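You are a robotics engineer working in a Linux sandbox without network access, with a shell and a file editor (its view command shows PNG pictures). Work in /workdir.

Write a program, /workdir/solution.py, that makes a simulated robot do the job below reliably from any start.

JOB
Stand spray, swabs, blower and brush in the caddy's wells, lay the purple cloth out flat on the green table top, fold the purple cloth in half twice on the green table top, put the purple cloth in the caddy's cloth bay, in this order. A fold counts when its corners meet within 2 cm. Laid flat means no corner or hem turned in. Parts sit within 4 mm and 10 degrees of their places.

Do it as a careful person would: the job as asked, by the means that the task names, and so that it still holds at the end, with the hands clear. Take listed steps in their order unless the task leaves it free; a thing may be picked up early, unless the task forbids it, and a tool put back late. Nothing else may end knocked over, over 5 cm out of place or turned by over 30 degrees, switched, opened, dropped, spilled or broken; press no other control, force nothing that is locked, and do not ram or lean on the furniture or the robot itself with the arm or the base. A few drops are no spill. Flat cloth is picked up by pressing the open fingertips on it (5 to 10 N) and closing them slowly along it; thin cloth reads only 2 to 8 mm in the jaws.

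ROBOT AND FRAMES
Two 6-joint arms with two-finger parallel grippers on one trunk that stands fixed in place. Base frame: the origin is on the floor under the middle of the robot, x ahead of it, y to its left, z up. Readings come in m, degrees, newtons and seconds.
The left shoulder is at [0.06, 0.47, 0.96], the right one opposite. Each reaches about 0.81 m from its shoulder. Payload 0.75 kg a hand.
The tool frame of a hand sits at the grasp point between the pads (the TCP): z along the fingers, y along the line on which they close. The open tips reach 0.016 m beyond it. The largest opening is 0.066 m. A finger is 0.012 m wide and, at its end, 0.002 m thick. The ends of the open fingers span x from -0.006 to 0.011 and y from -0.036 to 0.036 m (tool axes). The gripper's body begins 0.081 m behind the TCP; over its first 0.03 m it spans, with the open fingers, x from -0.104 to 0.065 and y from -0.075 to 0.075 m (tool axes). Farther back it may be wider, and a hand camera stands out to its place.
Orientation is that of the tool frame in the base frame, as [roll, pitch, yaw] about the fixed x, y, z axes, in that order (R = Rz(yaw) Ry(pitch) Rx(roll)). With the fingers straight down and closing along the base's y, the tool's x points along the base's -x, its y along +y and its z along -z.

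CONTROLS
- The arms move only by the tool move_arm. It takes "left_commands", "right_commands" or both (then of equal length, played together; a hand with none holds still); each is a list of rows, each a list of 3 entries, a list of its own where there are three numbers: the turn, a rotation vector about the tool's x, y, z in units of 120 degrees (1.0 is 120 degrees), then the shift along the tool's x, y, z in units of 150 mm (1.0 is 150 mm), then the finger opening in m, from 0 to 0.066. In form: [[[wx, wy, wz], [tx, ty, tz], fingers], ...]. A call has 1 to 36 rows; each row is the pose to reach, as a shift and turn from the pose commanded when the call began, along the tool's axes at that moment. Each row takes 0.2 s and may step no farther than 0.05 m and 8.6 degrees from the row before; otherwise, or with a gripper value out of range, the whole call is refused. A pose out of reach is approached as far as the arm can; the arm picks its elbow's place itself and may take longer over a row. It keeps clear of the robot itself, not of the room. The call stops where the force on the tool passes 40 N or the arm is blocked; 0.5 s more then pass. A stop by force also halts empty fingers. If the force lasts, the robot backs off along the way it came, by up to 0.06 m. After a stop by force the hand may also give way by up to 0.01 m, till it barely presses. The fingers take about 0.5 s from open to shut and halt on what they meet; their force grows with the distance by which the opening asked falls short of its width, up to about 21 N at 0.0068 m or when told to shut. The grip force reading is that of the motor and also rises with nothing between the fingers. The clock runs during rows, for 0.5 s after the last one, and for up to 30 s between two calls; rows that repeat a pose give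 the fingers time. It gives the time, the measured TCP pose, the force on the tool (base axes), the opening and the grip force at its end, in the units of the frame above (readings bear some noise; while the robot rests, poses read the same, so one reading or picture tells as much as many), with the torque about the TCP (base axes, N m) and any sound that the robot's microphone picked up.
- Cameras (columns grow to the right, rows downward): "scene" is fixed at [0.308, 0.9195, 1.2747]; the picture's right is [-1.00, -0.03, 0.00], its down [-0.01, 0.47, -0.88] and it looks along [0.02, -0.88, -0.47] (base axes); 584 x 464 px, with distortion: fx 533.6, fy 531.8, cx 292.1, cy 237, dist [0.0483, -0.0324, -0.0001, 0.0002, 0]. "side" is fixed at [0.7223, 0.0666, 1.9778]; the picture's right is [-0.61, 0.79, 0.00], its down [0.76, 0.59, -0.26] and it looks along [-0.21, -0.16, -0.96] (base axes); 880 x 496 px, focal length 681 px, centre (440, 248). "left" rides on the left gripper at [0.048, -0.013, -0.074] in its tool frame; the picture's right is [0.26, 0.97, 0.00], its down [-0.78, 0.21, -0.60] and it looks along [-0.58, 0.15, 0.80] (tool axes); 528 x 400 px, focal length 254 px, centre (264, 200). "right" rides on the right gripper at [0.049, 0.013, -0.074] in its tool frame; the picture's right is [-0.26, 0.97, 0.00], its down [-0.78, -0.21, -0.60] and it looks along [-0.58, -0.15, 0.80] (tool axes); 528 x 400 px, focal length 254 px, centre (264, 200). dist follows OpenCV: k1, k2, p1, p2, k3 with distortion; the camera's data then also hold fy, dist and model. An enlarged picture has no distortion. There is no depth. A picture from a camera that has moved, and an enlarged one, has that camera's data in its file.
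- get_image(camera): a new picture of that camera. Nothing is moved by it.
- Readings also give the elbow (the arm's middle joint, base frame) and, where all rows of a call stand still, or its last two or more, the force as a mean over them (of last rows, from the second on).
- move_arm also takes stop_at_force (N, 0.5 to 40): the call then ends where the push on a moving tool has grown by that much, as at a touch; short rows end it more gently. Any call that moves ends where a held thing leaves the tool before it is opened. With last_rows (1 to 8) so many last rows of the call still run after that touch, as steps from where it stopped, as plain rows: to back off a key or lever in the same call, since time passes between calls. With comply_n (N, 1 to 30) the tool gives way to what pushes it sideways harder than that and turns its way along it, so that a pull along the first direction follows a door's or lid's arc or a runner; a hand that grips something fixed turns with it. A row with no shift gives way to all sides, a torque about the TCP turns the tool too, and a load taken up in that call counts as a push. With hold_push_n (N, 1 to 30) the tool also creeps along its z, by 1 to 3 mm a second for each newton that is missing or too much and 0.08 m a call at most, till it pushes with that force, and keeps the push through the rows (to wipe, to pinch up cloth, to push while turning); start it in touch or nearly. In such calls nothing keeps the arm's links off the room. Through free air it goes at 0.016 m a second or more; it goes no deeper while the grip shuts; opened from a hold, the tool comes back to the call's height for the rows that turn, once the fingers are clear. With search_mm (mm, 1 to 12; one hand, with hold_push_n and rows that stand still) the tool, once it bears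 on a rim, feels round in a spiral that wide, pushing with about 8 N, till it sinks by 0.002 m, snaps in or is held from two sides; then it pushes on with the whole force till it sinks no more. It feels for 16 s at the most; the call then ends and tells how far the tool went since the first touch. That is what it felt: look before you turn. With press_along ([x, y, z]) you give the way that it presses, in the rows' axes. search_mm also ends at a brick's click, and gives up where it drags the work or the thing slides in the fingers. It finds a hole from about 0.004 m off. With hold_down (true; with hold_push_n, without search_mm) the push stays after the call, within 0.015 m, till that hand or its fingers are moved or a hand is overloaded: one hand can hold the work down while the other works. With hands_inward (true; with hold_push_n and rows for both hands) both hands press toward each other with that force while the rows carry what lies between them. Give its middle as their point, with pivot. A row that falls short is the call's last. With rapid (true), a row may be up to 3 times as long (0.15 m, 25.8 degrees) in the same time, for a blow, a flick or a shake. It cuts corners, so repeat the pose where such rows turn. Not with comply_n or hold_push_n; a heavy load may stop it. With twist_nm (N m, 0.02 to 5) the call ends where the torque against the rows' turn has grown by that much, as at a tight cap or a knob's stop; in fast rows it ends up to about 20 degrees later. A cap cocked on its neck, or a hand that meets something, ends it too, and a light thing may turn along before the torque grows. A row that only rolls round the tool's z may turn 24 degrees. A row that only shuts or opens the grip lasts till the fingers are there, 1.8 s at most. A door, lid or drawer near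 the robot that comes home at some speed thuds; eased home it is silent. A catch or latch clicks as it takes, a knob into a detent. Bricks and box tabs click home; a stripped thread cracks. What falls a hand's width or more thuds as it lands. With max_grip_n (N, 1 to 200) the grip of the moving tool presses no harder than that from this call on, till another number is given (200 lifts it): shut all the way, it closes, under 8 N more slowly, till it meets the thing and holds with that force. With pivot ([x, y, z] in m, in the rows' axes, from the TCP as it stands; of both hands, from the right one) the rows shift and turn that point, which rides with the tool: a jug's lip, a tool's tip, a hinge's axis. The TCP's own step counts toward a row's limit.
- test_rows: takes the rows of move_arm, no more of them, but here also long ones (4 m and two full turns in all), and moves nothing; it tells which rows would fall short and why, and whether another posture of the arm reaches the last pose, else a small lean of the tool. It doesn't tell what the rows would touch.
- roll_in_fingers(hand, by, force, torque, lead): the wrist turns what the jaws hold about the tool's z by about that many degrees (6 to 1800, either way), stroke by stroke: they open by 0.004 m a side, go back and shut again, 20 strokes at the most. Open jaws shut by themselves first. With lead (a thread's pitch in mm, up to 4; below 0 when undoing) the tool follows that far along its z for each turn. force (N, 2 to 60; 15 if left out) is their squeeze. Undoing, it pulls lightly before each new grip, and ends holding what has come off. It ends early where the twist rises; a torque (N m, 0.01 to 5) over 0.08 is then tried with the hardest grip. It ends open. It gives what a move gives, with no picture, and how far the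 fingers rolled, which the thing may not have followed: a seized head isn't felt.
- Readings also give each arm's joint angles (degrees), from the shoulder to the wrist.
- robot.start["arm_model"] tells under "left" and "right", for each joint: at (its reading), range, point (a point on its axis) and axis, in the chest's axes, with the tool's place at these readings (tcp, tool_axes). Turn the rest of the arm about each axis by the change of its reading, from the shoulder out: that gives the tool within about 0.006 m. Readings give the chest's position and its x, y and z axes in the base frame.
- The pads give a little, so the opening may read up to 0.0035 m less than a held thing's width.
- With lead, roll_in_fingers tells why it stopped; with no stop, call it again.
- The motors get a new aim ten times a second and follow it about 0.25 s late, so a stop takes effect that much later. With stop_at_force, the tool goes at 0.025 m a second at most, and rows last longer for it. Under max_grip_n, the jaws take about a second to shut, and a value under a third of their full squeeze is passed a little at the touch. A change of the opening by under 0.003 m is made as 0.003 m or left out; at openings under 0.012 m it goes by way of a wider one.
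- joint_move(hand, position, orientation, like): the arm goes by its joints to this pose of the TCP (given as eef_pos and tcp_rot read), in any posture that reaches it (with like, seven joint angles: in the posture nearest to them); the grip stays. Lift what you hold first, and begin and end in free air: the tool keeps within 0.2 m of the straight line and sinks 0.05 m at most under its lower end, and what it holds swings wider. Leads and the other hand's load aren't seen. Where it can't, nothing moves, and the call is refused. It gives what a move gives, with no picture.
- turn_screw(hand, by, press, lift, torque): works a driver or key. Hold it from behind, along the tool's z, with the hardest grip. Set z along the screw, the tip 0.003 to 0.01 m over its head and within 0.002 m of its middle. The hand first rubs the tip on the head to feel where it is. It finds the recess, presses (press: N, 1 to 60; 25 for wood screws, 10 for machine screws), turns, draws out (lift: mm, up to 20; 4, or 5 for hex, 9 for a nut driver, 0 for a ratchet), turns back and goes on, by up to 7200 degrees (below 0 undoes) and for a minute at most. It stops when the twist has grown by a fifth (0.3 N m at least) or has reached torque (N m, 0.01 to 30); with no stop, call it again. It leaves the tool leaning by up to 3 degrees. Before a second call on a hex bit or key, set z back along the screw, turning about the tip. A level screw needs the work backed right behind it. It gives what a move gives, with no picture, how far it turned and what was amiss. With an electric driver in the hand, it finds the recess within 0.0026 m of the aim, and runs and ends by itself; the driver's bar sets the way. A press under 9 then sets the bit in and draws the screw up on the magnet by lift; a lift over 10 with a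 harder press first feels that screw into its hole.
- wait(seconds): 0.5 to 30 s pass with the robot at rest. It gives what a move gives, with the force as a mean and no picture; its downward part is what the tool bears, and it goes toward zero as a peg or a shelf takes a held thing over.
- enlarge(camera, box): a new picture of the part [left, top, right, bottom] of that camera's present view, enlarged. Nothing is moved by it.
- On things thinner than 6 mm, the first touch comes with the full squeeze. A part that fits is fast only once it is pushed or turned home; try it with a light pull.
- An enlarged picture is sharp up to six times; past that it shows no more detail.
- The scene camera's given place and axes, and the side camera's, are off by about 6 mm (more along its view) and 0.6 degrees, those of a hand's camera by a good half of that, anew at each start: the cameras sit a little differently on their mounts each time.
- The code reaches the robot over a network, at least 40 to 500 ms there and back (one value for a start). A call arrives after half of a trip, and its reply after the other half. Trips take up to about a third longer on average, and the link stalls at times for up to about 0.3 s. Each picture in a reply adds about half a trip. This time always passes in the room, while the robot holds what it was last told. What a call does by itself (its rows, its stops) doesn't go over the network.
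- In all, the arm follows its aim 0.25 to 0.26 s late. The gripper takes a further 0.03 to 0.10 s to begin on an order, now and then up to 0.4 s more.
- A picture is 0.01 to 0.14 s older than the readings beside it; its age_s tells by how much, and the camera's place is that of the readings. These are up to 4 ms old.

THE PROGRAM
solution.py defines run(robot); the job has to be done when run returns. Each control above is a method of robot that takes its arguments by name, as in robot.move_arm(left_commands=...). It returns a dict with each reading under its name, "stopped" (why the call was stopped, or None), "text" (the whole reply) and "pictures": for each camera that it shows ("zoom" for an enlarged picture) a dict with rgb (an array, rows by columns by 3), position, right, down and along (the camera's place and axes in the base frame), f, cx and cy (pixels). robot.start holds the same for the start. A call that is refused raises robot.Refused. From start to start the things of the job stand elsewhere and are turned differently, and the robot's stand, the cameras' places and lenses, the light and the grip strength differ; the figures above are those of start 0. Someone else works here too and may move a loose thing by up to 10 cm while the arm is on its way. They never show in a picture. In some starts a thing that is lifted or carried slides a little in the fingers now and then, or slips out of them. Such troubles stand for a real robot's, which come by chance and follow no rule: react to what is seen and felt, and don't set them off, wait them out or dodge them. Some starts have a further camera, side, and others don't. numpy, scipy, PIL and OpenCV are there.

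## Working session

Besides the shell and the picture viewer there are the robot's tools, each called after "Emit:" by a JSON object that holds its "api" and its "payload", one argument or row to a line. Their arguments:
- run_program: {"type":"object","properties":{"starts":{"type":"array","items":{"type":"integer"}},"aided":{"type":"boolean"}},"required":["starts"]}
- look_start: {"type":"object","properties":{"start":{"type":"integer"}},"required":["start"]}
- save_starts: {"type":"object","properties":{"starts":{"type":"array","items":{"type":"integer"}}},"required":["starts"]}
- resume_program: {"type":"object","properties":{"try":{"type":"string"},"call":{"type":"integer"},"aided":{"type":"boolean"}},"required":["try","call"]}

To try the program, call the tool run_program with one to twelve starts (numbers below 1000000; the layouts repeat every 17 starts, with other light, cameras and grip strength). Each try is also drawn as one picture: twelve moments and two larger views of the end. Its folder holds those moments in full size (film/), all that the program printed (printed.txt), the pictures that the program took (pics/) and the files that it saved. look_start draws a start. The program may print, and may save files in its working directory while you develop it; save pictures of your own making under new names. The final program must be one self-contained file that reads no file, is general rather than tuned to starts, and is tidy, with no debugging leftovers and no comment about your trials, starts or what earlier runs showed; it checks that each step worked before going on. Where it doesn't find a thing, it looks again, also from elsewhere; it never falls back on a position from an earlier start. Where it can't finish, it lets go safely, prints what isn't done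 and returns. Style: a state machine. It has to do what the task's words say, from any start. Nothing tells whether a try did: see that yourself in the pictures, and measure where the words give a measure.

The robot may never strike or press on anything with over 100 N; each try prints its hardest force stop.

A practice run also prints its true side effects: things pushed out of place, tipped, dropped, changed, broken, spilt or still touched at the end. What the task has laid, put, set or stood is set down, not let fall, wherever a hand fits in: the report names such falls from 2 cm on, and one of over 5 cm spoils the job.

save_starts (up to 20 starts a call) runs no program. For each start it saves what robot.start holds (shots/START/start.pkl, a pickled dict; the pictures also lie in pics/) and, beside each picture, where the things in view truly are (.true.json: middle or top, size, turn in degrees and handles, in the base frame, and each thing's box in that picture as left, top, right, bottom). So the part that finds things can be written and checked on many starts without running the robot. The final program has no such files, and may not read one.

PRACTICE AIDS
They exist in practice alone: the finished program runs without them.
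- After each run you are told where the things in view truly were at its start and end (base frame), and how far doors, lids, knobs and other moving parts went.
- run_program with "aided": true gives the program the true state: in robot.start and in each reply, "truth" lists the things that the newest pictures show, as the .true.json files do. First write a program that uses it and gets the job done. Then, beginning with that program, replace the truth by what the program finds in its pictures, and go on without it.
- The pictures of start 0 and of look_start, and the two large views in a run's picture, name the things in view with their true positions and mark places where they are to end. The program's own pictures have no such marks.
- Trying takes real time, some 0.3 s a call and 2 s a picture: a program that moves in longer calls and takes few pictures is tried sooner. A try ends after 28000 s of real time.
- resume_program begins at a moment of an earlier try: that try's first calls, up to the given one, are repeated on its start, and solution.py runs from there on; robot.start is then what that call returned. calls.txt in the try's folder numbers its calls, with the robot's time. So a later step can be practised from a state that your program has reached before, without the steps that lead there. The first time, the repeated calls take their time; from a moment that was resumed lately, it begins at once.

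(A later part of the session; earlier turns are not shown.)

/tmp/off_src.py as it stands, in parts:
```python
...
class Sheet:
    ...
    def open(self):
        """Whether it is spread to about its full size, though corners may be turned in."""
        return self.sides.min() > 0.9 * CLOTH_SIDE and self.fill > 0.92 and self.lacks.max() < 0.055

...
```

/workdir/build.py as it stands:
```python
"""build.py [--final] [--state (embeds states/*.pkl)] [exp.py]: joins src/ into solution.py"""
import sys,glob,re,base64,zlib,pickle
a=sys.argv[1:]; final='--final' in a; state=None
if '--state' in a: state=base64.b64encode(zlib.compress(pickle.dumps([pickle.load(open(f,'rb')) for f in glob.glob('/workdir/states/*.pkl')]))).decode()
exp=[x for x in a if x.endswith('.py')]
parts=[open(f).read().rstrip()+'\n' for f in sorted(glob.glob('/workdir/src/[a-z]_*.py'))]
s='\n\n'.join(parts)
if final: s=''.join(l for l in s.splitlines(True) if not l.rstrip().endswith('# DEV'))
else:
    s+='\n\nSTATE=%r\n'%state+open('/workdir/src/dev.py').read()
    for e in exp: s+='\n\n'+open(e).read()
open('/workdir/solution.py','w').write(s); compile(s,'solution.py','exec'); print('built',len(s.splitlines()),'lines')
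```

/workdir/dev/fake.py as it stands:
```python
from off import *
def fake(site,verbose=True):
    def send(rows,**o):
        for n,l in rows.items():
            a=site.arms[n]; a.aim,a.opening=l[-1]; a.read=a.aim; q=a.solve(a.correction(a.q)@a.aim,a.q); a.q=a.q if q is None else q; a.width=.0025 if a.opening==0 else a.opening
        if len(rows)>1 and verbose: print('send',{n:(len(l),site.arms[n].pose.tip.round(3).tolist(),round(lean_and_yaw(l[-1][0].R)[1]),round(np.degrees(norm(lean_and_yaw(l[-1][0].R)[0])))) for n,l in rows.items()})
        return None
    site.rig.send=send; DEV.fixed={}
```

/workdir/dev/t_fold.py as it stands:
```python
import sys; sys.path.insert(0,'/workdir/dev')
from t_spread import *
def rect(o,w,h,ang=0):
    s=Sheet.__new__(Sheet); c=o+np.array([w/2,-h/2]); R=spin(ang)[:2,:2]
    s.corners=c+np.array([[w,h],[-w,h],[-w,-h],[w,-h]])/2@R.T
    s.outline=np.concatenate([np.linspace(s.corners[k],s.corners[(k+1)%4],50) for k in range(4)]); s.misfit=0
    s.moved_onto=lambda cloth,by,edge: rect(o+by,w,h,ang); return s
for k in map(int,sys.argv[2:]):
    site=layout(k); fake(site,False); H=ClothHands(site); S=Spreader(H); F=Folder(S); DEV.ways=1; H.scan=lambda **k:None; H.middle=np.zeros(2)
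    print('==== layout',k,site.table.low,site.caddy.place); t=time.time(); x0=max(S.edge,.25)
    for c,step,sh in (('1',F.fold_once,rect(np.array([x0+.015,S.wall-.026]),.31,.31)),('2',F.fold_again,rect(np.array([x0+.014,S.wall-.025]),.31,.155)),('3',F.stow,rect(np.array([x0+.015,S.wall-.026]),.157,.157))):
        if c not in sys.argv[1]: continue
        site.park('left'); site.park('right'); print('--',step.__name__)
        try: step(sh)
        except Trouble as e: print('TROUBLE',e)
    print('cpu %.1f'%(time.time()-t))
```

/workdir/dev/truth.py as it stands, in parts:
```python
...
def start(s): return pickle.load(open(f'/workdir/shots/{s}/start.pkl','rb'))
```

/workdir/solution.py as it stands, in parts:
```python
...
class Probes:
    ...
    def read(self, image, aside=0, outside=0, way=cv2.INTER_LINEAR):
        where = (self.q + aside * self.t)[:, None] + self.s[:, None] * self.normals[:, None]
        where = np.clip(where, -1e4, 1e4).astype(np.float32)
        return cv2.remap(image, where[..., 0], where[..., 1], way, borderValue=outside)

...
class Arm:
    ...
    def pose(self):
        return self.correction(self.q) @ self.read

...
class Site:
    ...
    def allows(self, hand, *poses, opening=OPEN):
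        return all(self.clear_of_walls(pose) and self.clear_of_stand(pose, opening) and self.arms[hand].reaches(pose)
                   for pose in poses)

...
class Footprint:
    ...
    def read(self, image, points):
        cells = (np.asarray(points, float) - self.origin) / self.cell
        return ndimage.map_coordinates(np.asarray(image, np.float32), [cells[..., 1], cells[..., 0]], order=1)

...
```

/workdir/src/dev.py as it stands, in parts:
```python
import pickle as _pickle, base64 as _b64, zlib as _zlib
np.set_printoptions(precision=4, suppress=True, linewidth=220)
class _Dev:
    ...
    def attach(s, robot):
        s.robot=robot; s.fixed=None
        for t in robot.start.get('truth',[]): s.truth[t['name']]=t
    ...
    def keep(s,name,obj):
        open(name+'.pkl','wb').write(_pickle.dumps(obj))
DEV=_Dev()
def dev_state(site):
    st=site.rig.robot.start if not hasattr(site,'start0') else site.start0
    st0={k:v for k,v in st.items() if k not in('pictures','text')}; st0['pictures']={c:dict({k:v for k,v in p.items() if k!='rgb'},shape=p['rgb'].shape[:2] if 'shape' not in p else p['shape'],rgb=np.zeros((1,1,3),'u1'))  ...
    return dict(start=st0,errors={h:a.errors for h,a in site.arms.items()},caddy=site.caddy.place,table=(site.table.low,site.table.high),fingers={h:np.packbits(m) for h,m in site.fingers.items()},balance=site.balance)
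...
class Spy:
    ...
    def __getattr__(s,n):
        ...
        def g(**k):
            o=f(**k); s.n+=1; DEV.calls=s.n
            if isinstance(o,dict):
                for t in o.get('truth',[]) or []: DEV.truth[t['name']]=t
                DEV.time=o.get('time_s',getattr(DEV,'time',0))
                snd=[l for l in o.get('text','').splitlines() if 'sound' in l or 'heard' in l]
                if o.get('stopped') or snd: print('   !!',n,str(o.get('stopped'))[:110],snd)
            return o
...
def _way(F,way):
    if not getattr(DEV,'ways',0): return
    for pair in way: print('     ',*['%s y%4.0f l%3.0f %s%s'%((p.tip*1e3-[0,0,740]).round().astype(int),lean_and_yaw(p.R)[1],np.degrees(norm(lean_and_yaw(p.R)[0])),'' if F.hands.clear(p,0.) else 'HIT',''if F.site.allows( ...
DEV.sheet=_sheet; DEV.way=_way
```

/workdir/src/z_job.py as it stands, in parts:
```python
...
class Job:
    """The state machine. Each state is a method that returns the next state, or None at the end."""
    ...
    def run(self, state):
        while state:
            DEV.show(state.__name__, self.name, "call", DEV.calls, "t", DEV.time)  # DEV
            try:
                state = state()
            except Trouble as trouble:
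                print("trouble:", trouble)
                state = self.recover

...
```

```bash
cd /workdir && python3 - <<'EOF'
p='/workdir/src/dev.py'; s=open(p).read()
s=s.replace("            o=f(**k); s.n+=1; DEV.calls=s.n\n","            if _time.time()>getattr(DEV,'deadline',1e18): raise TimeUp()\n            o=f(**k); s.n+=1; DEV.calls=s.n\n")
s=s.replace("import pickle as _pickle,","import time as _time, builtins as _bi, traceback as _tb\nclass TimeUp(BaseException): pass\nimport pickle as _pickle,")
s=s.replace("''if F.site.allows(h,p,opening=0.) else","''if F.site.allows(h,p,opening=0.,margin=1.4) else")
open(p,'w').write(s)
EOF
cat > exp/full.py <<'EOF'
MINUTES=48
def print(*a,**k):
    with open('log.txt','a') as f: _bi.print(*a,file=f)
def dev_job(robot):
    robot=Spy(robot); DEV.attach(robot); DEV.t0=_time.time(); DEV.deadline=DEV.t0+60*MINUTES; DEV.trail=[]
    DEV.fixed={c:dict({k:v for k,v in p.items() if k!='rgb'},shape=p['rgb'].shape[:2]) for c,p in robot.start['pictures'].items()}
    return robot,Job(robot)
def dev_state_hook(job,state):
    site=job.site
    if site.table is not None:
        DEV.centre=np.array([(site.table.low[0]+site.table.high[0])/2-.03,site.caddy.pose.p[1]-.36,.74])
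        if state.__name__=='inspect' and 'inspect' not in DEV.trail: DEV.keep('state',dev_state(site))
    DEV.trail.append(state.__name__)
    print(state.__name__,job.name or '','call',DEV.calls,'t',DEV.time,'real %.1f'%((_time.time()-DEV.t0)/60))
DEV.state=dev_state_hook
def run(robot):
    robot,job=dev_job(robot); end='done'
    try: job.run(job.survey)
    except GiveUp as e: end='GIVEUP %s'%e
    except TimeUp: end='TIMEUP'
    except Exception: end='CRASH'; print(_tb.format_exc())
    cloth=[s for s in DEV.trail if s in('spread','smooth','fold','stow','recover')]
    _bi.print(end,len(job.stocker.seated),' '.join(cloth),'calls',DEV.calls,'real %.0f'%((_time.time()-DEV.t0)/60)); print('END',end)
EOF
sed -i 's/            DEV.show(state.__name__, self.name, "call", DEV.calls, "t", DEV.time)  # DEV/            DEV.state(self, state)  # DEV/' src/z_job.py
python3 dev/t_spread.py 3 8 14 2>&1 | grep -v "^send" ; python3 build.py exp/full.py; python3 -m pyflakes solution.py 2>/dev/null | head
```

```text
==== layout 3 [ 0.276 -0.644] [ 0.4977  0.1925 -0.001 ]
   pair q1.00 q1.00 True
   pinch left [ 0.315 -0.04 ] yaw -0 lean 20 0.0025
   pinch right [ 0.589 -0.041] yaw 15 lean 37 0.0025
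   laid False short 0.060 t 0
cpu 0.6
==== layout 8 [ 0.32  -0.704] [0.5479 0.1485 0.0417]
   pair q1.00 q1.00 True
   pinch left [ 0.364 -0.089] yaw -15 lean 30 0.0025
   pinch right [ 0.633 -0.089] yaw 15 lean 37 0.0025
   laid False short 0.156 t 0
cpu 0.9
==== layout 14 [ 0.178 -0.648] [0.4035 0.1904 0.0035]
   pair q1.00 q1.00 True
   pinch left [ 0.227 -0.043] yaw 30 lean 30 0.0025
   pinch right [ 0.497 -0.042] yaw -0 lean 10 0.0025
   laid False short 0.000 t 0
cpu 0.4
built 2675 lines
```

Emit:
{"api": "run_program", "payload": {
  "starts": [0,1,2,3,4,6,7,8,9,11,12,14],
  "aided": true
}}

```text
start 0: the program ran to its end; ended at 745 s after 502 calls; force stops 0; side effects: none; picture: runs/049_start0/film.png
truly, at the start (base frame, m): blue spray bottle middle [0.382, 0.364, 0.79], turned -73.0 degrees; white swab pot middle [0.383, 0.099, 0.777], turned -103.0 degrees; red dust blower middle [0.397, 0.283, 0.794], turned -102.0 degrees; dusting brush middle [0.426, -0.048, 0.793], turned -92.0 degrees; purple cloth middle [0.571, -0.291, 0.756], its own corners [[0.569, -0.184, 0.741], [0.54, -0.268, 0.741], [0.559, -0.428, 0.741], [0.637, -0.219, 0.741]], 25% lying open; green table top top [0.587, -0.108, 0.74], turned 90.0 degrees; caddy's cloth bay top [0.55, 0.126, 0.744], turned -90.0 degrees; yellow cleaning caddy middle [0.55, 0.19, 0.753], turned -90.0 degrees
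truly, at the end (base frame, m): blue spray bottle middle [0.563, 0.341, 0.794], turned -46.0 degrees; white swab pot middle [0.514, 0.333, 0.781], turned -94.0 degrees; red dust blower middle [0.369, 0.28, 0.795], turned -110.0 degrees; dusting brush middle [0.426, -0.048, 0.793], turned -92.0 degrees; purple cloth middle [0.571, -0.291, 0.756], its own corners [[0.569, -0.184, 0.741], [0.54, -0.268, 0.741], [0.559, -0.428, 0.741], [0.637, -0.219, 0.741]], 25% lying open; green table top top [0.587, -0.108, 0.74], turned 90.0 degrees; caddy's cloth bay top [0.519, 0.132, 0.744], turned -81.0 degrees; yellow cleaning caddy middle [0.509, 0.195, 0.753], turned -81.0 degrees
GIVEUP too many tries to find the swabs 1 recover recover recover recover recover recover recover recover recover recover recover recover recover recover calls 502 real 22

start 1: the program ran to its end; ended at 421 s after 295 calls; force stops 0; side effects: none; picture: runs/049_start1/film.png
truly, at the start (base frame, m): blue spray bottle middle [0.306, 0.267, 0.79], turned 93.0 degrees; white swab pot middle [0.325, 0.344, 0.777], turned 157.0 degrees; red dust blower middle [0.342, 0.102, 0.794], turned -179.0 degrees; dusting brush middle [0.364, -0.125, 0.793], turned 58.0 degrees; purple cloth middle [0.583, -0.287, 0.755], its own corners [[0.62, -0.194, 0.741], [0.562, -0.254, 0.741], [0.531, -0.408, 0.741], [0.672, -0.254, 0.741]], 24% lying open; green table top top [0.536, -0.158, 0.74], turned 90.0 degrees; caddy's cloth bay top [0.5, 0.076, 0.744], turned -90.0 degrees; yellow cleaning caddy middle [0.5, 0.14, 0.753], turned -90.0 degrees
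truly, at the end (base frame, m): blue spray bottle middle [0.53, 0.288, 0.794], turned 144.0 degrees; white swab pot middle [0.325, 0.344, 0.777], turned 157.0 degrees; red dust blower middle [0.342, 0.102, 0.794], turned -179.0 degrees; dusting brush middle [0.364, -0.125, 0.793], turned 58.0 degrees; purple cloth middle [0.583, -0.287, 0.755], its own corners [[0.62, -0.194, 0.741], [0.562, -0.254, 0.741], [0.531, -0.408, 0.741], [0.672, -0.254, 0.741]], 24% lying open; green table top top [0.536, -0.158, 0.74], turned 90.0 degrees; caddy's cloth bay top [0.479, 0.081, 0.744], turned -83.0 degrees; yellow cleaning caddy middle [0.471, 0.145, 0.753], turned -83.0 degrees
GIVEUP too many tries to find the spray 0 recover recover recover recover recover recover recover recover recover calls 295 real 12

start 2: the program ran to its end; ended at 460 s after 341 calls; force stops 0; side effects: none; picture: runs/049_start2/film.png
truly, at the start (base frame, m): blue spray bottle middle [0.393, -0.064, 0.79], turned -43.0 degrees; white swab pot middle [0.376, 0.125, 0.777], turned 11.0 degrees; red dust blower middle [0.392, 0.261, 0.794], turned -163.0 degrees; dusting brush middle [0.463, -0.053, 0.793], turned -91.0 degrees; purple cloth middle [0.514, -0.256, 0.759], its own corners [[0.554, -0.138, 0.741], [0.504, -0.201, 0.741], [0.423, -0.349, 0.741], [0.574, -0.265, 0.742]], 19% lying open; green table top top [0.586, -0.108, 0.74], turned 90.0 degrees; caddy's cloth bay top [0.55, 0.126, 0.744], turned -90.0 degrees; yellow cleaning caddy middle [0.55, 0.19, 0.753], turned -90.0 degrees
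truly, at the end (base frame, m): blue spray bottle middle [0.574, 0.334, 0.794], turned -16.0 degrees; white swab pot middle [0.376, 0.125, 0.777], turned 11.0 degrees; red dust blower middle [0.381, 0.259, 0.795], turned -161.0 degrees; dusting brush middle [0.463, -0.053, 0.793], turned -91.0 degrees; purple cloth middle [0.514, -0.256, 0.759], its own corners [[0.554, -0.138, 0.741], [0.504, -0.201, 0.741], [0.423, -0.349, 0.741], [0.574, -0.265, 0.742]], 19% lying open; green table top top [0.586, -0.108, 0.74], turned 90.0 degrees; caddy's cloth bay top [0.525, 0.126, 0.744], turned -82.0 degrees; yellow cleaning caddy middle [0.516, 0.19, 0.753], turned -82.0 degrees
GIVEUP too many tries to find the spray 0 recover recover recover recover recover recover recover recover recover recover calls 341 real 14

start 3: the program ran to its end; ended at 367 s after 287 calls; force stops 0; side effects: none; picture: runs/049_start3/film.png
truly, at the start (base frame, m): blue spray bottle middle [0.345, 0.308, 0.79], turned 56.0 degrees; white swab pot middle [0.314, 0.147, 0.777], turned -174.0 degrees; red dust blower middle [0.334, 0.236, 0.794], turned -68.0 degrees; dusting brush middle [0.306, 0.041, 0.793], turned -149.0 degrees; purple cloth middle [0.588, -0.215, 0.753], its own corners [[0.579, -0.1, 0.75], [0.541, -0.179, 0.741], [0.562, -0.341, 0.741], [0.681, -0.206, 0.741]], 24% lying open; green table top top [0.536, -0.108, 0.74], turned 90.0 degrees; caddy's cloth bay top [0.5, 0.126, 0.744], turned -90.0 degrees; yellow cleaning caddy middle [0.5, 0.19, 0.753], turned -90.0 degrees
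truly, at the end (base frame, m): blue spray bottle middle [0.523, 0.337, 0.794], turned 101.0 degrees; white swab pot middle [0.314, 0.147, 0.777], turned -174.0 degrees; red dust blower middle [0.334, 0.236, 0.794], turned -68.0 degrees; dusting brush middle [0.306, 0.041, 0.793], turned -149.0 degrees; purple cloth middle [0.588, -0.215, 0.753], its own corners [[0.579, -0.1, 0.75], [0.541, -0.179, 0.741], [0.562, -0.341, 0.741], [0.681, -0.206, 0.741]], 24% lying open; green table top top [0.536, -0.108, 0.74], turned 90.0 degrees; caddy's cloth bay top [0.476, 0.13, 0.744], turned -82.0 degrees; yellow cleaning caddy middle [0.467, 0.194, 0.753], turned -82.0 degrees
GIVEUP too many tries to find the spray 0 recover recover recover recover recover recover recover recover recover calls 287 real 12

start 4: the program ran to its end; ended at 462 s after 297 calls; force stops 0; side effects: none; picture: runs/049_start4/film.png
truly, at the start (base frame, m): blue spray bottle middle [0.47, 0.416, 0.79], turned 52.0 degrees; white swab pot middle [0.353, 0.114, 0.777], turned -90.0 degrees; red dust blower middle [0.34, -0.086, 0.794], turned 46.0 degrees; dusting brush middle [0.345, 0.265, 0.793], turned 165.0 degrees; purple cloth middle [0.505, -0.21, 0.756], its own corners [[0.49, -0.1, 0.741], [0.473, -0.185, 0.74], [0.472, -0.333, 0.741], [0.578, -0.176, 0.741]], 21% lying open; green table top top [0.536, -0.108, 0.74], turned 90.0 degrees; caddy's cloth bay top [0.5, 0.126, 0.744], turned -90.0 degrees; yellow cleaning caddy middle [0.5, 0.19, 0.753], turned -90.0 degrees
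truly, at the end (base frame, m): blue spray bottle middle [0.532, 0.335, 0.794], turned -102.0 degrees; white swab pot middle [0.353, 0.114, 0.777], turned -90.0 degrees; red dust blower middle [0.34, -0.086, 0.794], turned 46.0 degrees; dusting brush middle [0.345, 0.265, 0.793], turned 165.0 degrees; purple cloth middle [0.505, -0.21, 0.756], its own corners [[0.49, -0.1, 0.741], [0.473, -0.185, 0.74], [0.472, -0.333, 0.741], [0.578, -0.176, 0.741]], 21% lying open; green table top top [0.536, -0.108, 0.74], turned 90.0 degrees; caddy's cloth bay top [0.479, 0.128, 0.744], turned -83.0 degrees; yellow cleaning caddy middle [0.472, 0.192, 0.753], turned -83.0 degrees
GIVEUP too many tries to find the spray 0 recover recover recover recover recover recover recover recover calls 297 real 13

start 6: the program ran to its end; ended at 385 s after 277 calls; force stops 0; side effects: none; picture: runs/049_start6/film.png
truly, at the start (base frame, m): blue spray bottle middle [0.308, 0.324, 0.79], turned -14.0 degrees; white swab pot middle [0.31, -0.099, 0.777], turned -27.0 degrees; red dust blower middle [0.258, 0.215, 0.794], turned 77.0 degrees; dusting brush middle [0.27, 0.0, 0.793], turned 87.0 degrees; purple cloth middle [0.443, -0.366, 0.759], its own corners [[0.427, -0.244, 0.741], [0.413, -0.341, 0.741], [0.442, -0.511, 0.741], [0.493, -0.34, 0.741]], 21% lying open; green table top top [0.486, -0.158, 0.74], turned 90.0 degrees; caddy's cloth bay top [0.45, 0.076, 0.744], turned -90.0 degrees; yellow cleaning caddy middle [0.45, 0.14, 0.753], turned -90.0 degrees
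truly, at the end (base frame, m): blue spray bottle middle [0.477, 0.29, 0.794], turned -7.0 degrees; white swab pot middle [0.31, -0.099, 0.777], turned -27.0 degrees; red dust blower middle [0.258, 0.215, 0.794], turned 77.0 degrees; dusting brush middle [0.27, 0.0, 0.793], turned 87.0 degrees; purple cloth middle [0.443, -0.366, 0.759], its own corners [[0.427, -0.244, 0.741], [0.413, -0.341, 0.741], [0.442, -0.511, 0.741], [0.493, -0.34, 0.741]], 21% lying open; green table top top [0.486, -0.158, 0.74], turned 90.0 degrees; caddy's cloth bay top [0.429, 0.083, 0.744], turned -82.0 degrees; yellow cleaning caddy middle [0.42, 0.146, 0.753], turned -82.0 degrees
GIVEUP too many tries to find the spray 0 recover recover recover recover recover recover recover recover recover calls 277 real 12

start 7: the program ran to its end; ended at 427 s after 264 calls; force stops 0; side effects: none; picture: runs/049_start7/film.png
truly, at the start (base frame, m): blue spray bottle middle [0.285, 0.325, 0.79], turned -148.0 degrees; white swab pot middle [0.269, 0.172, 0.777], turned -81.0 degrees; red dust blower middle [0.289, 0.252, 0.794], turned -107.0 degrees; dusting brush middle [0.397, -0.101, 0.793], turned 140.0 degrees; purple cloth middle [0.426, -0.286, 0.757], its own corners [[0.453, -0.18, 0.741], [0.405, -0.267, 0.74], [0.349, -0.389, 0.741], [0.497, -0.272, 0.741]], 21% lying open; green table top top [0.486, -0.108, 0.74], turned 90.0 degrees; caddy's cloth bay top [0.45, 0.126, 0.744], turned -90.0 degrees; yellow cleaning caddy middle [0.45, 0.19, 0.753], turned -90.0 degrees
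truly, at the end (base frame, m): blue spray bottle middle [0.489, 0.332, 0.794], turned -85.0 degrees; white swab pot middle [0.269, 0.172, 0.777], turned -81.0 degrees; red dust blower middle [0.289, 0.252, 0.794], turned -107.0 degrees; dusting brush middle [0.397, -0.101, 0.793], turned 140.0 degrees; purple cloth middle [0.426, -0.286, 0.757], its own corners [[0.453, -0.18, 0.741], [0.405, -0.267, 0.74], [0.349, -0.389, 0.741], [0.497, -0.272, 0.741]], 21% lying open; green table top top [0.486, -0.108, 0.74], turned 90.0 degrees; caddy's cloth bay top [0.432, 0.127, 0.744], turned -85.0 degrees; yellow cleaning caddy middle [0.426, 0.191, 0.753], turned -85.0 degrees
GIVEUP too many tries to find the spray 0 recover recover recover recover recover recover recover calls 264 real 12

start 8: the program ran to its end; ended at 508 s after 327 calls; force stops 0; side effects: none; picture: runs/049_start8/film.png
truly, at the start (base frame, m): blue spray bottle middle [0.382, 0.226, 0.79], turned 176.0 degrees; white swab pot middle [0.383, 0.048, 0.777], turned -91.0 degrees; red dust blower middle [0.388, 0.308, 0.794], turned 49.0 degrees; dusting brush middle [0.436, -0.126, 0.793], turned -31.0 degrees; purple cloth middle [0.645, -0.292, 0.754], its own corners [[0.637, -0.18, 0.741], [0.604, -0.265, 0.741], [0.595, -0.412, 0.741], [0.7, -0.298, 0.742]], 27% lying open; green table top top [0.586, -0.158, 0.74], turned 90.0 degrees; caddy's cloth bay top [0.55, 0.076, 0.744], turned -90.0 degrees; yellow cleaning caddy middle [0.55, 0.14, 0.753], turned -90.0 degrees
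truly, at the end (base frame, m): blue spray bottle middle [0.59, 0.278, 0.794], turned -144.0 degrees; white swab pot middle [0.383, 0.048, 0.777], turned -91.0 degrees; red dust blower middle [0.388, 0.308, 0.794], turned 49.0 degrees; dusting brush middle [0.436, -0.126, 0.793], turned -31.0 degrees; purple cloth middle [0.645, -0.292, 0.754], its own corners [[0.637, -0.18, 0.741], [0.604, -0.265, 0.741], [0.595, -0.412, 0.741], [0.7, -0.298, 0.742]], 27% lying open; green table top top [0.586, -0.158, 0.74], turned 90.0 degrees; caddy's cloth bay top [0.531, 0.073, 0.744], turned -85.0 degrees; yellow cleaning caddy middle [0.525, 0.138, 0.753], turned -85.0 degrees
GIVEUP too many tries to find the spray 0 recover recover recover recover recover recover recover recover recover calls 327 real 15

start 9: the program ran to its end; ended at 628 s after 411 calls; force stops 0; side effects: none; picture: runs/049_start9/film.png
truly, at the start (base frame, m): blue spray bottle middle [0.336, 0.271, 0.79], turned -17.0 degrees; white swab pot middle [0.318, 0.126, 0.777], turned -91.0 degrees; red dust blower middle [0.337, 0.056, 0.794], turned 95.0 degrees; dusting brush middle [0.321, -0.129, 0.793], turned -35.0 degrees; purple cloth middle [0.533, -0.367, 0.762], its own corners [[0.524, -0.244, 0.741], [0.483, -0.35, 0.741], [0.536, -0.486, 0.741], [0.569, -0.311, 0.741]], 23% lying open; green table top top [0.536, -0.158, 0.74], turned 90.0 degrees; caddy's cloth bay top [0.5, 0.076, 0.744], turned -90.0 degrees; yellow cleaning caddy middle [0.5, 0.14, 0.753], turned -90.0 degrees
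truly, at the end (base frame, m): blue spray bottle middle [0.527, 0.292, 0.794], turned 2.0 degrees; white swab pot middle [0.478, 0.286, 0.781], turned -35.0 degrees; red dust blower middle [0.337, 0.056, 0.794], turned 95.0 degrees; dusting brush middle [0.321, -0.129, 0.793], turned -35.0 degrees; purple cloth middle [0.533, -0.367, 0.762], its own corners [[0.524, -0.244, 0.741], [0.483, -0.35, 0.741], [0.536, -0.486, 0.741], [0.569, -0.311, 0.741]], 23% lying open; green table top top [0.536, -0.158, 0.74], turned 90.0 degrees; caddy's cloth bay top [0.476, 0.085, 0.744], turned -83.0 degrees; yellow cleaning caddy middle [0.468, 0.149, 0.753], turned -83.0 degrees
GIVEUP too many tries to find the swabs 1 recover recover recover recover recover recover recover recover recover recover recover recover calls 411 real 18

start 11: the program ran to its end; ended at 397 s after 294 calls; force stops 0; side effects: none; picture: runs/049_start11/film.png
truly, at the start (base frame, m): blue spray bottle middle [0.338, 0.325, 0.79], turned -48.0 degrees; white swab pot middle [0.332, 0.181, 0.777], turned 66.0 degrees; red dust blower middle [0.379, -0.07, 0.794], turned -85.0 degrees; dusting brush middle [0.318, 0.401, 0.793], turned 159.0 degrees; purple cloth middle [0.555, -0.207, 0.755], its own corners [[0.555, -0.087, 0.741], [0.498, -0.162, 0.741], [0.531, -0.348, 0.745], [0.63, -0.185, 0.741]], 26% lying open; green table top top [0.536, -0.108, 0.74], turned 90.0 degrees; caddy's cloth bay top [0.5, 0.126, 0.744], turned -90.0 degrees; yellow cleaning caddy middle [0.5, 0.19, 0.753], turned -90.0 degrees
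truly, at the end (base frame, m): blue spray bottle middle [0.514, 0.335, 0.794], turned -116.0 degrees; white swab pot middle [0.332, 0.181, 0.777], turned 66.0 degrees; red dust blower middle [0.379, -0.07, 0.794], turned -85.0 degrees; dusting brush middle [0.318, 0.401, 0.793], turned 159.0 degrees; purple cloth middle [0.555, -0.207, 0.755], its own corners [[0.555, -0.087, 0.741], [0.498, -0.162, 0.741], [0.531, -0.348, 0.745], [0.63, -0.185, 0.741]], 26% lying open; green table top top [0.536, -0.108, 0.74], turned 90.0 degrees; caddy's cloth bay top [0.47, 0.127, 0.744], turned -81.0 degrees; yellow cleaning caddy middle [0.46, 0.191, 0.753], turned -81.0 degrees
GIVEUP too many tries to find the spray 0 recover recover recover recover recover recover recover recover recover calls 294 real 12

start 12: the program ran to its end; ended at 493 s after 289 calls; force stops 0; side effects: none; picture: runs/049_start12/film.png
truly, at the start (base frame, m): blue spray bottle middle [0.259, 0.268, 0.79], turned -91.0 degrees; white swab pot middle [0.282, 0.407, 0.777], turned -134.0 degrees; red dust blower middle [0.296, 0.2, 0.794], turned 79.0 degrees; dusting brush middle [0.423, -0.036, 0.793], turned 76.0 degrees; purple cloth middle [0.48, -0.183, 0.756], its own corners [[0.473, -0.072, 0.741], [0.448, -0.149, 0.741], [0.43, -0.322, 0.745], [0.561, -0.164, 0.741]], 24% lying open; green table top top [0.486, -0.108, 0.74], turned 90.0 degrees; caddy's cloth bay top [0.45, 0.126, 0.744], turned -90.0 degrees; yellow cleaning caddy middle [0.45, 0.19, 0.753], turned -90.0 degrees
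truly, at the end (base frame, m): blue spray bottle middle [0.476, 0.339, 0.794], turned -17.0 degrees; white swab pot middle [0.282, 0.407, 0.777], turned -134.0 degrees; red dust blower middle [0.294, 0.2, 0.794], turned 78.0 degrees; dusting brush middle [0.423, -0.036, 0.793], turned 76.0 degrees; purple cloth middle [0.48, -0.183, 0.756], its own corners [[0.473, -0.072, 0.741], [0.448, -0.149, 0.741], [0.43, -0.322, 0.745], [0.561, -0.164, 0.741]], 24% lying open; green table top top [0.486, -0.108, 0.74], turned 90.0 degrees; caddy's cloth bay top [0.428, 0.131, 0.744], turned -82.0 degrees; yellow cleaning caddy middle [0.42, 0.195, 0.753], turned -82.0 degrees
GIVEUP too many tries to find the spray 0 recover recover recover recover recover recover recover recover recover calls 289 real 14

start 14: the program ran to its end; ended at 434 s after 301 calls; force stops 0; side effects: none; picture: runs/049_start14/film.png
truly, at the start (base frame, m): blue spray bottle middle [0.241, 0.327, 0.79], turned 9.0 degrees; white swab pot middle [0.23, 0.119, 0.777], turned -56.0 degrees; red dust blower middle [0.229, 0.233, 0.794], turned 4.0 degrees; dusting brush middle [0.227, -0.075, 0.793], turned -28.0 degrees; purple cloth middle [0.395, -0.216, 0.754], its own corners [[0.383, -0.095, 0.741], [0.348, -0.18, 0.74], [0.341, -0.326, 0.741], [0.454, -0.198, 0.741]], 26% lying open; green table top top [0.436, -0.108, 0.74], turned 90.0 degrees; caddy's cloth bay top [0.4, 0.126, 0.744], turned -90.0 degrees; yellow cleaning caddy middle [0.4, 0.19, 0.753], turned -90.0 degrees
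truly, at the end (base frame, m): blue spray bottle middle [0.433, 0.337, 0.794], turned -7.0 degrees; white swab pot middle [0.23, 0.119, 0.777], turned -56.0 degrees; red dust blower middle [0.229, 0.233, 0.794], turned 4.0 degrees; dusting brush middle [0.227, -0.075, 0.793], turned -28.0 degrees; purple cloth middle [0.395, -0.216, 0.754], its own corners [[0.383, -0.095, 0.741], [0.348, -0.18, 0.74], [0.341, -0.326, 0.741], [0.454, -0.198, 0.741]], 26% lying open; green table top top [0.436, -0.108, 0.74], turned 90.0 degrees; caddy's cloth bay top [0.38, 0.131, 0.744], turned -83.0 degrees; yellow cleaning caddy middle [0.373, 0.195, 0.753], turned -83.0 degrees
GIVEUP too many tries to find the spray 0 recover recover recover recover recover recover recover recover recover calls 301 real 13
```

```bash
cd /workdir && sed -n 1,60p runs/049_start3/log.txt | cut -c1-200; echo; diff <(sed -n '/^class Stocker/,/^class Corner\|^# ---.*seeing the cloth/p' runs/025_start0/solution.py) <(sed -n '/^class Stocker/,/^# ---.*seeing the cloth/p' solution.py) | head -120
```

```text
survey  call 0 t 0 real 0.0
calib 16 16 [0.4978 0.1926 0.0008]
calib miss [0.1339 0.2602 0.1657 0.1765 0.2099 0.1411 0.163  0.2581 0.1157 0.1754 0.1939 0.1467 0.1238 0.1817 0.2126 0.2383]
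table [ 0.276 -0.644] [0.796 0.424]
   notice spray 0.72 [0 0 0] | swabs 0.41 [-1  0  0] | blower 0.52 [0 0 0] | brush 0.61 [ 0 -3  0]
next_thing  call 41 t 51.2 real 1.3
pick spray call 41 t 51.2 real 1.3
   grasp left yaw -59 lean 10
   notice spray 0.67 [ 0 -1  0] | blower 0.54 [ 0 -1  0]
   around (np.float64(0.52), array([ 2.3,  1.6, -0.7]))
   held 0.5 2 [ 2.8  0.1 -1.6] [-0.163 -0.003 -0.987] 0.0327
   held 0.55 3 [ 2.9  0.1 -1.7] [-0.16  -0.004 -0.987] 0.0327
   held 0.57 4 [ 2.9  0.1 -1.8] [-0.159 -0.005 -0.987] 0.0327
seat spray call 51 t 62.2 real 1.7
   held 0.51 5 [ 2.9  0.1 -1.9] [-0.157 -0.005 -0.988] 0.0327
   held 0.57 6 [ 2.9  0.1 -1.9] [-0.158 -0.005 -0.987] 0.0327
   seat 0 [-6.3 -2.  29.4] 0.9 true [-6 -3 30] 1
   held 0.52 7 [ 2.9  0.1 -1.9] [-0.159 -0.005 -0.987] 0.0327
   seat 0 [3.6 0.7 8.5] 0.6 true [4 1 9] 1
   held 0.56 8 [ 3.   0.1 -1.9] [-0.159 -0.005 -0.987] 0.0327
   seat 0 [0.5 1.7 2.9] 0.7 true [1 2 3] 1
   held 0.58 9 [ 3.   0.1 -1.9] [-0.159 -0.005 -0.987] 0.0327
   seat 0 [-0.8 -0.3  2.8] 0.9 true [ 0 -1  3] 1
   pressed 20.8 -18.0 true [  2  -1 -18] 1
   !! short th: 0.0659
right_finger_force: 0.1
right_joint angles: [6.2, -16.0, 0.0, 108.0, -1.7, 88.0, 4.8]
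right_elbow: [0.0351, -0.473, 1.2649]
left joints allow a turn about the tool's z of: [170.0, -170.0]
chest position: [-0.0002, -0.0, 0.96]
chest axes: [[1.0, 0.0, 0.0], [0.0, 1.0, 0.0], [0.0, 0.0, 1.0]]
trouble: the left hand was stopped on its way (the left hand fell short)
recover spray call 64 t 80.4 real 2.3
seek spray call 65 t 82.0 real 2.3
   notice spray 0.49 [ 8 -2 -4] | swabs 0.41 [ 3 -4  0] | blower 0.55 [ 3 -5  0] | brush 0.56 [ 4 -6  0]
   seek [(np.float64(0.49), 0), (np.float64(0.41), 75)] [(np.float64(0.55), 0)]
pick spray call 69 t 88.0 real 2.5
   grasp left yaw -16 lean 0
   notice spray 0.59 [ 1  1 -4]
   around (np.float64(0.6), array([ 2.4, -0.1, -0.4]))
   held 0.5 2 [ 2.   0.1 -1.3] [ 0.002 -0.    -1.   ] 0.0327
   held 0.54 1 [ 0.3  1.2 -1.9] [ 0.063 -0.031 -0.998] 0.0327
   held 0.64 1 [ 1.9  0.2 -1.4] [ 0.006 -0.    -1.   ] 0.0327
seat spray call 79 t 99.7 real 2.9
   held 0.58 2 [ 1.9  0.2 -1.4] [ 0.006 -0.001 -1.   ] 0.0327
   held 0.57 3 [ 1.9  0.2 -1.4] [ 0.006 -0.    -1.   ] 0.0327
   seat 0 [ 3.1 -0.8 28.4] 0.8 true [ 4 -1 28] 1
   held 0.67 4 [ 1.9  0.2 -1.4] [ 0.006 -0.    -1.   ] 0.0327
   seat 0 [ 4.2 -0.9 11.7] 0.1 true [ 4 -1 12] 0
   held 0.64 5 [ 1.9  0.2 -1.4] [ 0.006 -0.001 -1.   ] 0.0327
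   seat 0 [0.8 1.3 2.5] 0.2 true [1 1 3] 0
   held 0.64 6 [ 1.9  0.2 -1.4] [ 0.007 -0.001 -1.   ] 0.0327
   seat 0 [-1.5  0.6  2.5] 0.4 true [-1  0  2] 1
   held 0.65 7 [ 1.9  0.2 -1.4] [ 0.007 -0.001 -1.   ] 0.0327
   seat 0 [-0.7  0.2  4.9] 0.4 true [0 0 5] 1
   pressed 23.2 -18.3 true [  1  -1 -18] 0
   !! short th: 0.0659
right_finger_force: 0.0
right_joint angles: [6.2, -15.9, 0.0, 108.0, -1.7, 88.0, 4.8]
right_elbow: [0.0351, -0.473, 1.2649]

4a5
>     SLANTS = ((15, 0.34), (25, 0.36), (0, 0.34), (35, 0.42), (-15, 0.34))
15c16
<     def glance(self, target):
---
>     def glance(self, target, asides=(0,)):
19,21c20,22
<             for lean, distance in ((15, 0.34), (25, 0.36), (0, 0.34), (35, 0.42), (-15, 0.34)):
<                 pose = self.site.viewpoint(hand, target, self.arms[hand].bearing(target), lean, distance)
<                 if self.site.allows(hand, pose):
---
>             for aside, (lean, distance) in itertools.product(asides, self.SLANTS):
>                 pose = self.site.viewpoint(hand, target, self.arms[hand].bearing(target) + aside, lean, distance)
>                 if pose.p[0] > 0.15 and self.site.allows(hand, pose):
67,71c68,76
<             found = [thing for thing in (self.things.get(name), Evidence(name, [view]).lying(self.site.table)) if thing]
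<             DEV.show("   seek", [(round(t.fit, 2), round(t.tilt)) for t in found])  # DEV
<             if found:
<                 self.things[name] = max(found, key=lambda thing: thing.fit)
<                 return self.things[name]
---
>             guesses = list(filter(None, (self.things.pop(name, None), Evidence(name, [view]).lying(self.site.table))))
>             if guesses:
>                 # from one side alone, a standing thing can look like a lying one
>                 view = self.glance(guesses[0].along(0.04), (60, -60, 40, -40, 20, -20, 0)) or view
>                 found = list(filter(None, map(Evidence(name, [view]).again, guesses)))
>                 DEV.view("seek", view, caddy=self.site.caddy.place); DEV.show("   seek", [(round(t.fit, 2), round(t.tilt)) for t in guesses], [(round(t.fit, 2), round(t.tilt)) for t in found])  # DEV
>                 if found:
>                     self.things[name] = max(found, key=lambda thing: thing.fit + 0.15 * (thing.tilt < 1))
>                     return self.things[name]
152c157
<             too_low = TABLE_Z + 0.003 - pose.point(hand_skin(OPEN))[:, 2].min()
---
>             too_low = TABLE_Z + 0.005 - pose.point(hand_skin(OPEN))[:, 2].min()
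155c160
<             if room > 0.006 and too_low < 0.012:
---
>             if room > 0.006 and too_low < 0.014:
174c179
<         if hand == "left" and -held.axis[2] > np.cos(np.radians(41)) and abs(held.along(self.GRIP_Z)[0]) < 0.024:
---
>         if hand == "left" and -held.axis[2] > np.cos(np.radians(27)) and abs(held.along(self.GRIP_Z)[0]) < 0.024:
278,280c283,288
<         pose = Pose(foot - upright @ thing.foot, upright) @ self.rig.aimed(self.hand)
<         way = (0.02 * UP + 0.004 * pose.R[:, 1], 0.016 * UP, 0 * UP)
<         self.site.move(self.hand, *(pose.shifted(by) for by in way), step=0.012)
---
>         here = self.rig.aimed(self.hand)
>         pose = Pose(foot - upright @ thing.foot, upright) @ here
>         way = [pose.shifted(by) for by in (0.02 * UP + 0.004 * pose.R[:, 1], 0.016 * UP, 0 * UP)]
>         if thing.foot[2] < foot[2] + 0.004:
>             way.insert(0, here.shifted(0.012 * UP))
>         self.site.move(self.hand, *way, step=0.012)
282,283c290,291
<     def press_down(self, rows, **options):
<         """Lets the hand sink until it bears on something. Returns how far it sank."""
---
>     def press_down(self, depth):
>         """Lets the hand sink by so much, or until it bears on something. Returns how far it sank."""
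285,287c293,299
<         was = arm.pose.p[2]
<         self.rig.send({self.hand: [(arm.aim, 0.0)] * rows}, press_along=(-UP @ arm.aim.R).tolist(), **options)
<         return was - arm.pose.p[2]
---
>         top = arm.pose.p[2]
>         for _ in range(4):
>             was = arm.pose.p[2]
>             self.rig.send({self.hand: [(arm.aim, 0.0)] * 14}, hold_push_n=3, press_along=(-UP @ arm.aim.R).tolist())
>             if top - arm.pose.p[2] > depth or was - arm.pose.p[2] < 0.006:
>                 break
>         return top - arm.pose.p[2]
299,300c311
<             sunk = height < -0.005 and miss < 0.005
<             if not sunk and (unseen > 1 or thing.tilt > 12 or aims > 12):
---
>             if unseen > 1 or thing.tilt > 12 or aims > 12:
305,306c316,317
<             if sunk or (height < 0.009 and thing.tilt < 3 and miss < 0.0006 + 0.00015 * aims):
<                 sank = self.press_down(14, hold_push_n=3)
---
>             if height < 0.009 and thing.tilt < 3 and miss < 0.0008 + 0.00015 * aims:
>                 sank = self.press_down(height + 0.016)
308c319
<                 if height - sank < -0.014 or (height < -0.01 and sank < 0.001):
---
>                 if height - sank < -0.011:
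310,312c321,322
<                 if height - sank > -0.005 or sank < 0.001:
<                     misses, aims = misses + 1, 0
<                     self.site.move(self.hand, self.rig.aimed(self.hand).shifted(0.03 * UP), step=0.012)
---
>                 misses, aims = misses + 1, 0
>                 self.site.move(self.hand, self.rig.aimed(self.hand).shifted((0.025 + sank) * UP), step=0.012)
328,330c338
<         for _ in range(4):
<             if self.press_down(10, hold_push_n=3) < 0.003:
<                 break
---
>         self.press_down(0.1)
347c355
<         thing = Evidence(name, [view]).loose(Thing(name, floor))
---
>         thing = Evidence(name, [view]).upright([floor[:2]], floor[2])
349c357
<         return thing.fit > 0.5 * Thing.SURE and thing.tilt < 10 and norm(thing.along(0.06) - floor - 0.06 * UP) < 0.008
---
>         return thing.fit > 0.75 * Thing.SURE and norm((thing.foot - floor)[:2]) < 0.006
```

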